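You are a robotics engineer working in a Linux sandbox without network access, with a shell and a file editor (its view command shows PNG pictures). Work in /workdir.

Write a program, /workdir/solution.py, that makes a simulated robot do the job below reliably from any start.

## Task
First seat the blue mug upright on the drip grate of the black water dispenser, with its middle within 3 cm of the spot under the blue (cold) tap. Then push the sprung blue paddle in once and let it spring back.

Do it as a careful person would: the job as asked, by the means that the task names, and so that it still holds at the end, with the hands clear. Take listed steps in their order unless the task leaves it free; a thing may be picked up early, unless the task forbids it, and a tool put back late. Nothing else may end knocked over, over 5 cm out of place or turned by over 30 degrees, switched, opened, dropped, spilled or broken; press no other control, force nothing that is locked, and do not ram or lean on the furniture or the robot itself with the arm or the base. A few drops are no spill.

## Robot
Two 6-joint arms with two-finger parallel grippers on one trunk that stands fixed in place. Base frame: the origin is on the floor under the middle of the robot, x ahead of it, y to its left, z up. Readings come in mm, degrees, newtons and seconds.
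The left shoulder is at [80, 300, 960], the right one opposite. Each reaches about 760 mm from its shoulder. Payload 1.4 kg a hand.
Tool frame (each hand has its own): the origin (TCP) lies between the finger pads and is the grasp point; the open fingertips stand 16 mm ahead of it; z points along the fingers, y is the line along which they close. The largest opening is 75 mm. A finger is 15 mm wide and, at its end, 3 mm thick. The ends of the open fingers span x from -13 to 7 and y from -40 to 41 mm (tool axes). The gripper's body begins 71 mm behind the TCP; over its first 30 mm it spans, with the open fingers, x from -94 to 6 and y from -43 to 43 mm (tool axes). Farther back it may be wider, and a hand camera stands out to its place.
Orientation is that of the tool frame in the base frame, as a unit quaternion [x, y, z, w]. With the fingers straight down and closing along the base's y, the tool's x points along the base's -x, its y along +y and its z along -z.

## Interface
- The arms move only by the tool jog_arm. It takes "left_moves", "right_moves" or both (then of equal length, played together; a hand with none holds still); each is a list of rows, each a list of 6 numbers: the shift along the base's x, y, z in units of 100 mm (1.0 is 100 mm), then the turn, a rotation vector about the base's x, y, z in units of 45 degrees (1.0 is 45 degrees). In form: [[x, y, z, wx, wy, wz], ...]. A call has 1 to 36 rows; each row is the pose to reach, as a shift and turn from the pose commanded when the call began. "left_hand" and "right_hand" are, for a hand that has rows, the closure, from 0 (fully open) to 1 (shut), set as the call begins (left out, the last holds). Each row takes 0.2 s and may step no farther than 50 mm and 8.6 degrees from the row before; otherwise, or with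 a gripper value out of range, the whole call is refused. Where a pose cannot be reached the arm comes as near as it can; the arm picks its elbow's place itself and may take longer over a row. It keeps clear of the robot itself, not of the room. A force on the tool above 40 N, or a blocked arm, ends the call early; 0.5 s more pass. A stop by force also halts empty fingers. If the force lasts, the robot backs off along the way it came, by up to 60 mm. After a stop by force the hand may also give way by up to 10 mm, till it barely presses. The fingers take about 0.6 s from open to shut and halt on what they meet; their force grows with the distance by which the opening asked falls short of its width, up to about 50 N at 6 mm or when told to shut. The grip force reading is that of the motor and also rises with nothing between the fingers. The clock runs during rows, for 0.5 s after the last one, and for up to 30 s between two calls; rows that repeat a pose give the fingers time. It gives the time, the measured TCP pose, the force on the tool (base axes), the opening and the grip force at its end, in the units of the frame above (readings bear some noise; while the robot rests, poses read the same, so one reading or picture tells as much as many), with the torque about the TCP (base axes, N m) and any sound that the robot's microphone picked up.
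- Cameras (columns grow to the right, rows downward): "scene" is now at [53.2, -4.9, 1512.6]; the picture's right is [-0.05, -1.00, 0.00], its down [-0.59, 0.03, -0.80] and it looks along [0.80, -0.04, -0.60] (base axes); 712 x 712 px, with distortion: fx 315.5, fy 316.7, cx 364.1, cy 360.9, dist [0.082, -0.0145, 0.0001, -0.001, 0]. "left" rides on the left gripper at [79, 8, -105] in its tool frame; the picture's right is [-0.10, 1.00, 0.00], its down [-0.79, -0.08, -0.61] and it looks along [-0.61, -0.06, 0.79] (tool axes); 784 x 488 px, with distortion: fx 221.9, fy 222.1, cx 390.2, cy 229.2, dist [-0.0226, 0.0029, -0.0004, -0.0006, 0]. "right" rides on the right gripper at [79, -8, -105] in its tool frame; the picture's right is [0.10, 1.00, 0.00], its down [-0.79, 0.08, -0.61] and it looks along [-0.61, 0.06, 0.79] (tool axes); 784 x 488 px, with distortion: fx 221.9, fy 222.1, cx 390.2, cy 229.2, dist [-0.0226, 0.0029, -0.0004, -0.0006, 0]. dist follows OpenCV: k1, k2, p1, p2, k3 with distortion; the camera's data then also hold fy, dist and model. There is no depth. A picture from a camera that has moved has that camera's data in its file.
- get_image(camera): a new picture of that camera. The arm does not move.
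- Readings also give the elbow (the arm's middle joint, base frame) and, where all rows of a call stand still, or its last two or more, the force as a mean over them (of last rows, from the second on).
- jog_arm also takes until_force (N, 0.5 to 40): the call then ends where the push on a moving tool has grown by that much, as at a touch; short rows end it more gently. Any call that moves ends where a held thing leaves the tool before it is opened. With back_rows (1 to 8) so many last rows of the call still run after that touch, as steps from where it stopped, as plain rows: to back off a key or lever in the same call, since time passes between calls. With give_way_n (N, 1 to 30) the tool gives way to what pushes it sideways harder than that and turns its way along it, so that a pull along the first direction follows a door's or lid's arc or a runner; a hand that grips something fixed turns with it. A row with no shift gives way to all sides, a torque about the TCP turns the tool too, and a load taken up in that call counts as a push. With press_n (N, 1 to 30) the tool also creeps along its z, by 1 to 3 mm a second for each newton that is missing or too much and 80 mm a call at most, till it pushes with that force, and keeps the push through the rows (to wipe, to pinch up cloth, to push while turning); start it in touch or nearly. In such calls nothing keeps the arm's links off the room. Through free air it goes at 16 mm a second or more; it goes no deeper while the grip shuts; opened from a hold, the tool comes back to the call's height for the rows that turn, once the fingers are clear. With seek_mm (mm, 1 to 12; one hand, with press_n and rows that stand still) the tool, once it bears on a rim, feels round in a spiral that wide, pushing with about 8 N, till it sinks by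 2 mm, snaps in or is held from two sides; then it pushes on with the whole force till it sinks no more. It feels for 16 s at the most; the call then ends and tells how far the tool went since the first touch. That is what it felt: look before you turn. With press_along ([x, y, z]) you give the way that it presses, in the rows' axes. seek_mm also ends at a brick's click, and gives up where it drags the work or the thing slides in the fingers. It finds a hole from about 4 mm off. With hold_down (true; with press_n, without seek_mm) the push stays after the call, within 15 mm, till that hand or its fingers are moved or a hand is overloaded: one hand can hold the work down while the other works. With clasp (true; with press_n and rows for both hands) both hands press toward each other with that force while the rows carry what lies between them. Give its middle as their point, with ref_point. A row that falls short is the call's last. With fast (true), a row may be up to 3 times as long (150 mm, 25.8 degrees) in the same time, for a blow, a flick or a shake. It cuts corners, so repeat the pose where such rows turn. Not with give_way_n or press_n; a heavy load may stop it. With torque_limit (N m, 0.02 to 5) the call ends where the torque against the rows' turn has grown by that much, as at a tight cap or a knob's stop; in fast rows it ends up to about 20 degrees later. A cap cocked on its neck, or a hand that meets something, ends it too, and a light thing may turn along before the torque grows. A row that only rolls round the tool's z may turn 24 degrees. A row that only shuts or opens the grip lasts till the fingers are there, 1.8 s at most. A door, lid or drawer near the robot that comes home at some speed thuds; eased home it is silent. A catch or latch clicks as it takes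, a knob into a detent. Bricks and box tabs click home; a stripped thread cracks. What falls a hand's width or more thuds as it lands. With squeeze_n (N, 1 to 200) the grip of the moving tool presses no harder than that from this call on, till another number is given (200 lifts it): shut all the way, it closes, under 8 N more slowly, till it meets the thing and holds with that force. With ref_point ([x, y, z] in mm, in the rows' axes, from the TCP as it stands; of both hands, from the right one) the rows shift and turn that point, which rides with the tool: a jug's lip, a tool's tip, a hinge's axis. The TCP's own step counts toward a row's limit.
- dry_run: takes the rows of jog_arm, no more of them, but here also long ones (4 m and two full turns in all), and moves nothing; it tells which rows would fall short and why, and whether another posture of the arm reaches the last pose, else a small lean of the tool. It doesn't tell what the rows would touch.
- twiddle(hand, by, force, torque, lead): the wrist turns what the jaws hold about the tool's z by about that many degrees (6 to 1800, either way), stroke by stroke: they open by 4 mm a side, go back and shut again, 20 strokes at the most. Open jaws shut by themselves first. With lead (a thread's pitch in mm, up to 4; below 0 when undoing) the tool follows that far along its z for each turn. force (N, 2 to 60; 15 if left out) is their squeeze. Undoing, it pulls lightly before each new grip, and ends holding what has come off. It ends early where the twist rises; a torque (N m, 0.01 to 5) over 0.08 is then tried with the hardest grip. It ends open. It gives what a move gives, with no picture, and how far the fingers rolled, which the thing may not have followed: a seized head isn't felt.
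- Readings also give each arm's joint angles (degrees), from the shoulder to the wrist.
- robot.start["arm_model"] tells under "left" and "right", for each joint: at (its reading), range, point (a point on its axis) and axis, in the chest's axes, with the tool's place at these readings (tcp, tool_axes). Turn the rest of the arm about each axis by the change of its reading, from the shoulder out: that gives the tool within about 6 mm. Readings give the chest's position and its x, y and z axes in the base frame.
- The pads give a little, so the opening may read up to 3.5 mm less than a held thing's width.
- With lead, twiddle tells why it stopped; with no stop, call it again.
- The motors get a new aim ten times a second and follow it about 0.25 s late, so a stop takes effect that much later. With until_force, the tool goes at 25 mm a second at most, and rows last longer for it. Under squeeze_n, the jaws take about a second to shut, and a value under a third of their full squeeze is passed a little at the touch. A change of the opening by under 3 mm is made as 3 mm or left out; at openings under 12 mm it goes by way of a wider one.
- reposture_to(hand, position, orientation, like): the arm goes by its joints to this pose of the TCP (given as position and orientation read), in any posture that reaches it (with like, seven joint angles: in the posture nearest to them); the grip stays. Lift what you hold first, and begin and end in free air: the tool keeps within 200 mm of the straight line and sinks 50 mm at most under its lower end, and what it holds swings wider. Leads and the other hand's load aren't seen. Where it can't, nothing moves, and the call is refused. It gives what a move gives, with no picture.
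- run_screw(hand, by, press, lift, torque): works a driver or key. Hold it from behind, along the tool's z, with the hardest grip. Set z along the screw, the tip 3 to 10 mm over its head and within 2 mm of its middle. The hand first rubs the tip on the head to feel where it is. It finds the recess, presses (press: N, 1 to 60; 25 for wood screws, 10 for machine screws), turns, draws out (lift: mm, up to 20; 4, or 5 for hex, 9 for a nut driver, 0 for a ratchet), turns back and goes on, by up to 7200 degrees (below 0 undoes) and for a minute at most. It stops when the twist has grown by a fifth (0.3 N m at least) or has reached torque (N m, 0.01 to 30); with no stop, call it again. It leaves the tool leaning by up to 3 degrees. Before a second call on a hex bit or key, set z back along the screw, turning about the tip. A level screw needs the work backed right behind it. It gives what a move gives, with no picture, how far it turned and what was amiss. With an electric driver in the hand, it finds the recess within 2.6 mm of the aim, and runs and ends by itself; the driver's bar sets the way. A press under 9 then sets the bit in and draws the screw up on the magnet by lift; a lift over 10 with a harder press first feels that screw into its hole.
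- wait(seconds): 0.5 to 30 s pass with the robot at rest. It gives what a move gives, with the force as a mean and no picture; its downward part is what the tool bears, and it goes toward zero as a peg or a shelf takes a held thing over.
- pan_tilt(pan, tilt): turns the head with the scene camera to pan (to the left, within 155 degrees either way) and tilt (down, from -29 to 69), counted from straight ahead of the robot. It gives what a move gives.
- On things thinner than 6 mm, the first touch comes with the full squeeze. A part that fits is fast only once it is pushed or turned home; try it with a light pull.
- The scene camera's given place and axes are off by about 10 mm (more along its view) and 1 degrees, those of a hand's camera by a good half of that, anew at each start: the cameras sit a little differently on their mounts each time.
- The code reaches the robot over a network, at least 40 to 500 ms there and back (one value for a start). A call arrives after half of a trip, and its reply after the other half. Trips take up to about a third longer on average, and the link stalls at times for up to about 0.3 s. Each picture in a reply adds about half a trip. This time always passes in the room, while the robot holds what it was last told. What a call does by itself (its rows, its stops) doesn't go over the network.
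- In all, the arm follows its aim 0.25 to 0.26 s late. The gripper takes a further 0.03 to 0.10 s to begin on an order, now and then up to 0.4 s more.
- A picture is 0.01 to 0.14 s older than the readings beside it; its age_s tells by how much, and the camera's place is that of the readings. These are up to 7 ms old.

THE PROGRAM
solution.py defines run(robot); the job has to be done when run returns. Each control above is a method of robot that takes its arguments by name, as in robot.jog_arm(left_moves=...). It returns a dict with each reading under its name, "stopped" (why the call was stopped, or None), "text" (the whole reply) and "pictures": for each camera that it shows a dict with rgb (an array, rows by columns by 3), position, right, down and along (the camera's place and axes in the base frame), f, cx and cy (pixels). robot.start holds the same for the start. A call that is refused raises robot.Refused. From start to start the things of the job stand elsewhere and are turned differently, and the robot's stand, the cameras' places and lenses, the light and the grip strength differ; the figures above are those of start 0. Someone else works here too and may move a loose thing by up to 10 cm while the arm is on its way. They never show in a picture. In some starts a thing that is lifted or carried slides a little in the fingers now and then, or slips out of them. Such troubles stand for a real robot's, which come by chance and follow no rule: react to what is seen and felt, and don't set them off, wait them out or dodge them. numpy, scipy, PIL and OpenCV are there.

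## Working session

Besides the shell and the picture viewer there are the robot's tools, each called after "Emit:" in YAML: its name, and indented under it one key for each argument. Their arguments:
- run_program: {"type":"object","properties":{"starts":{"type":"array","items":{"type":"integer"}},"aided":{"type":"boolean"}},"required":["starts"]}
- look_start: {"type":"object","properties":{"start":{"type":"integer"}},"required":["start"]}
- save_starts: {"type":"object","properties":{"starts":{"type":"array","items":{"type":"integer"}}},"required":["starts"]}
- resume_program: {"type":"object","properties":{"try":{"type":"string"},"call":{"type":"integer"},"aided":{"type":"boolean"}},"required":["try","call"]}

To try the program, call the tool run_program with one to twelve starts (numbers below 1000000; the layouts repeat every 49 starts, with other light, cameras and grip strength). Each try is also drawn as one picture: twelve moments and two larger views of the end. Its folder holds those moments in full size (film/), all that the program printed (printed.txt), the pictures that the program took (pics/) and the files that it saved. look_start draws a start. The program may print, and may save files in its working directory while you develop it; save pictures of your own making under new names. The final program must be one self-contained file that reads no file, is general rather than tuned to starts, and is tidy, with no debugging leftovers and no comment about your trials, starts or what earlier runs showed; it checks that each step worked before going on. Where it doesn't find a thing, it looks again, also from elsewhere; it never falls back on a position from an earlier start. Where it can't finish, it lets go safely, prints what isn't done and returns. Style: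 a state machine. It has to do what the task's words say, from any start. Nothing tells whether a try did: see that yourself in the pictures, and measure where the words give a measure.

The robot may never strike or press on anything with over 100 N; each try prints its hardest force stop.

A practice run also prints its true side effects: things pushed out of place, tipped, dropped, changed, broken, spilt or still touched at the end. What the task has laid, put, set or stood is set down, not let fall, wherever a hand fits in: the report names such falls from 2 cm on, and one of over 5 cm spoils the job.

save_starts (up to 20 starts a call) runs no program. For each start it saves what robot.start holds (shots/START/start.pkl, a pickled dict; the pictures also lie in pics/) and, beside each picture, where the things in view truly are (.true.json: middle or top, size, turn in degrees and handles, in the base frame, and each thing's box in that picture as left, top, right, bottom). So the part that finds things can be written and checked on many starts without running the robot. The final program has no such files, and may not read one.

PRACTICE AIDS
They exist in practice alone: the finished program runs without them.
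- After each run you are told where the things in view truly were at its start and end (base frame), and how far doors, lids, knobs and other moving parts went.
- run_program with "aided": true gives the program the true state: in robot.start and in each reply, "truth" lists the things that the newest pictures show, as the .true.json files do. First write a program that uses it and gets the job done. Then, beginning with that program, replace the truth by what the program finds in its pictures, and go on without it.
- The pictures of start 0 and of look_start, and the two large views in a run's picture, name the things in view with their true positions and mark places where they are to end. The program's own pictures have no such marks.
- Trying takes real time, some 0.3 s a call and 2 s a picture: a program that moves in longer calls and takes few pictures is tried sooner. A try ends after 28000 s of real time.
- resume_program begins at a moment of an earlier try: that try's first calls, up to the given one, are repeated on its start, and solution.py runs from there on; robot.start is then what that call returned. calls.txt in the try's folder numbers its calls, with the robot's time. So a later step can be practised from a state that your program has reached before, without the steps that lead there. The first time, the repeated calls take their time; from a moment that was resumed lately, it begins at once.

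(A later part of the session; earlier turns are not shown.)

View /workdir/dev/o1.png

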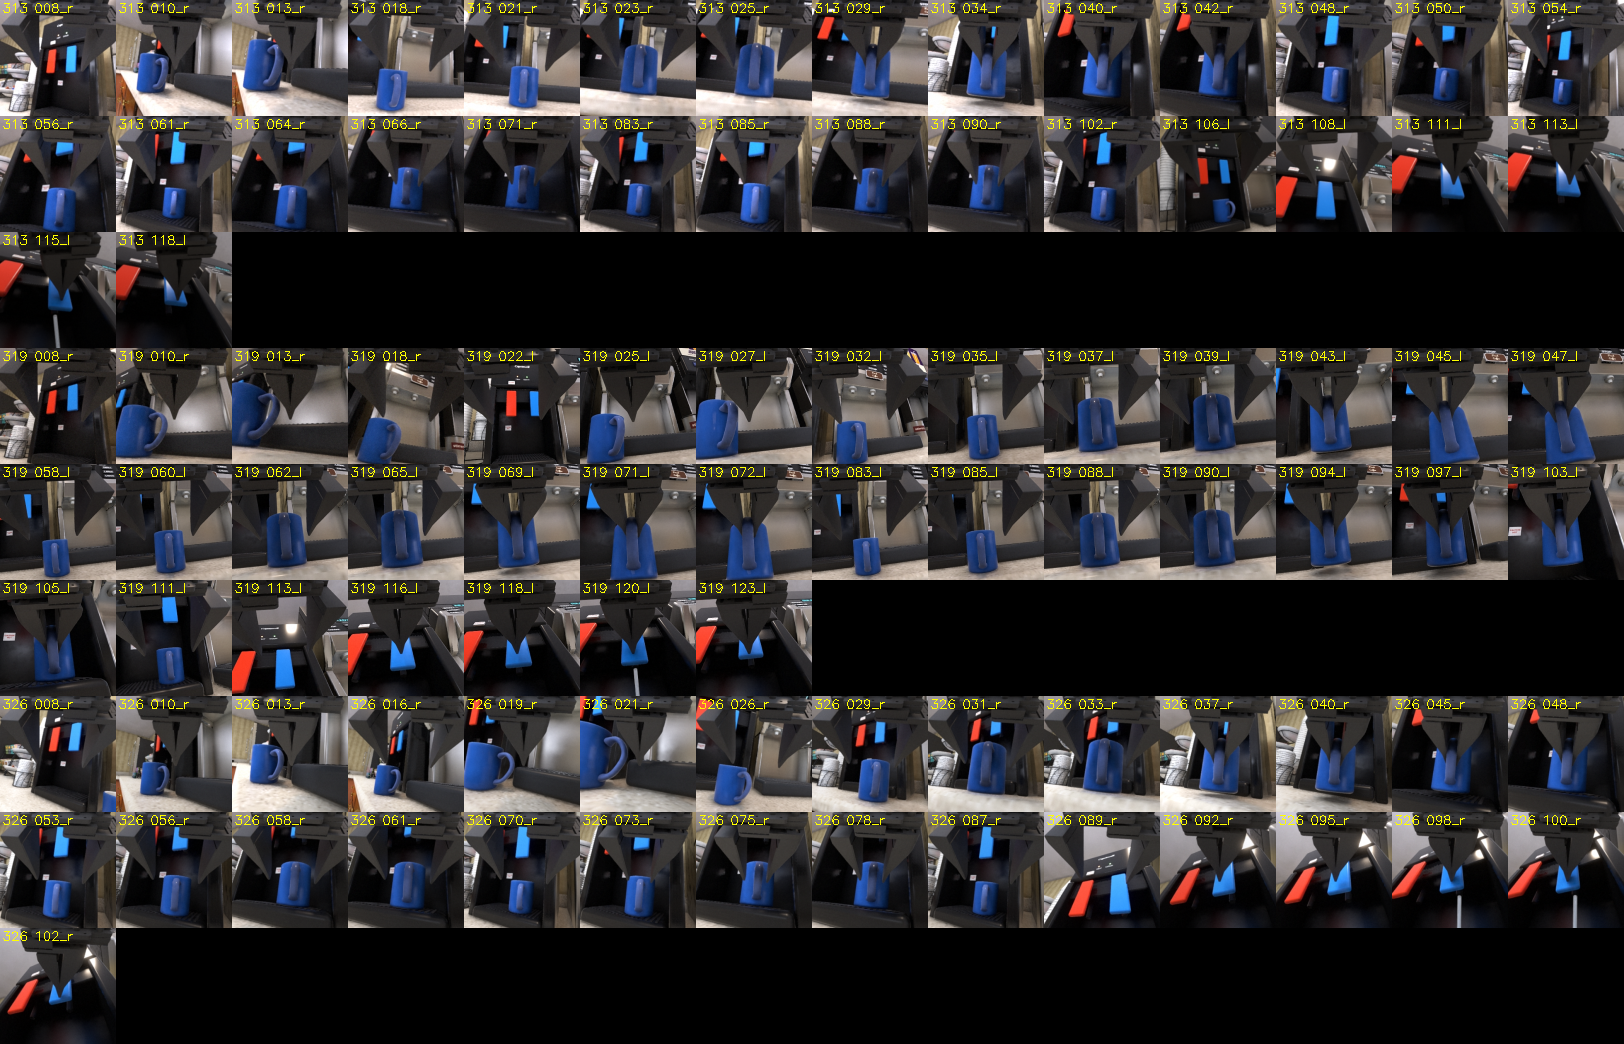

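View /workdir/dev/o.png

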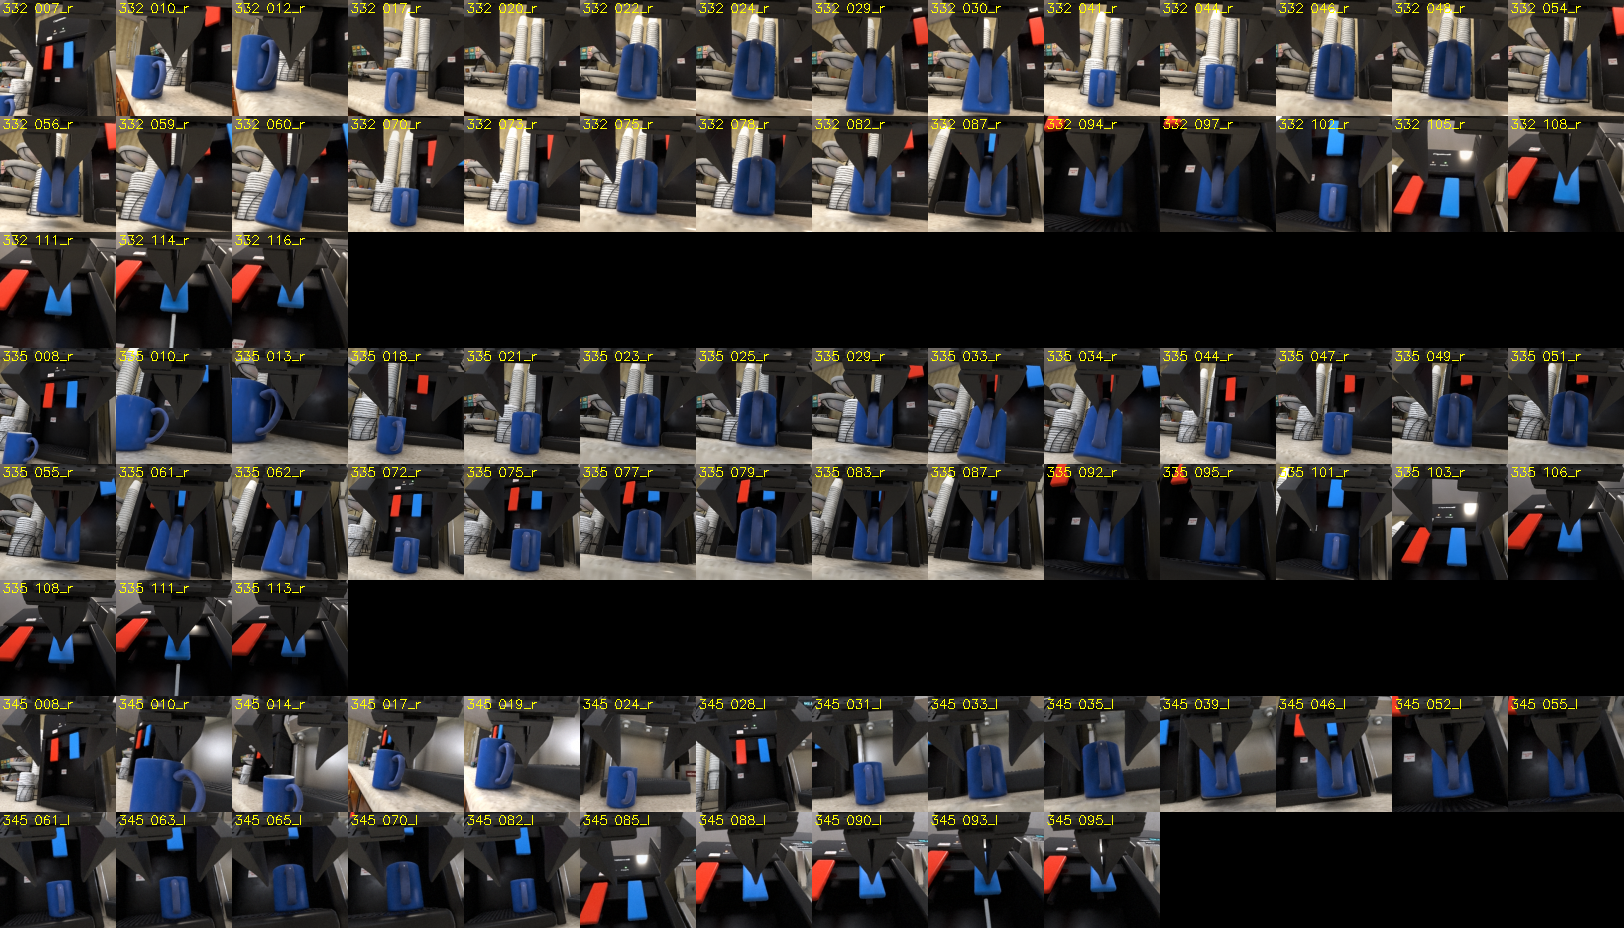

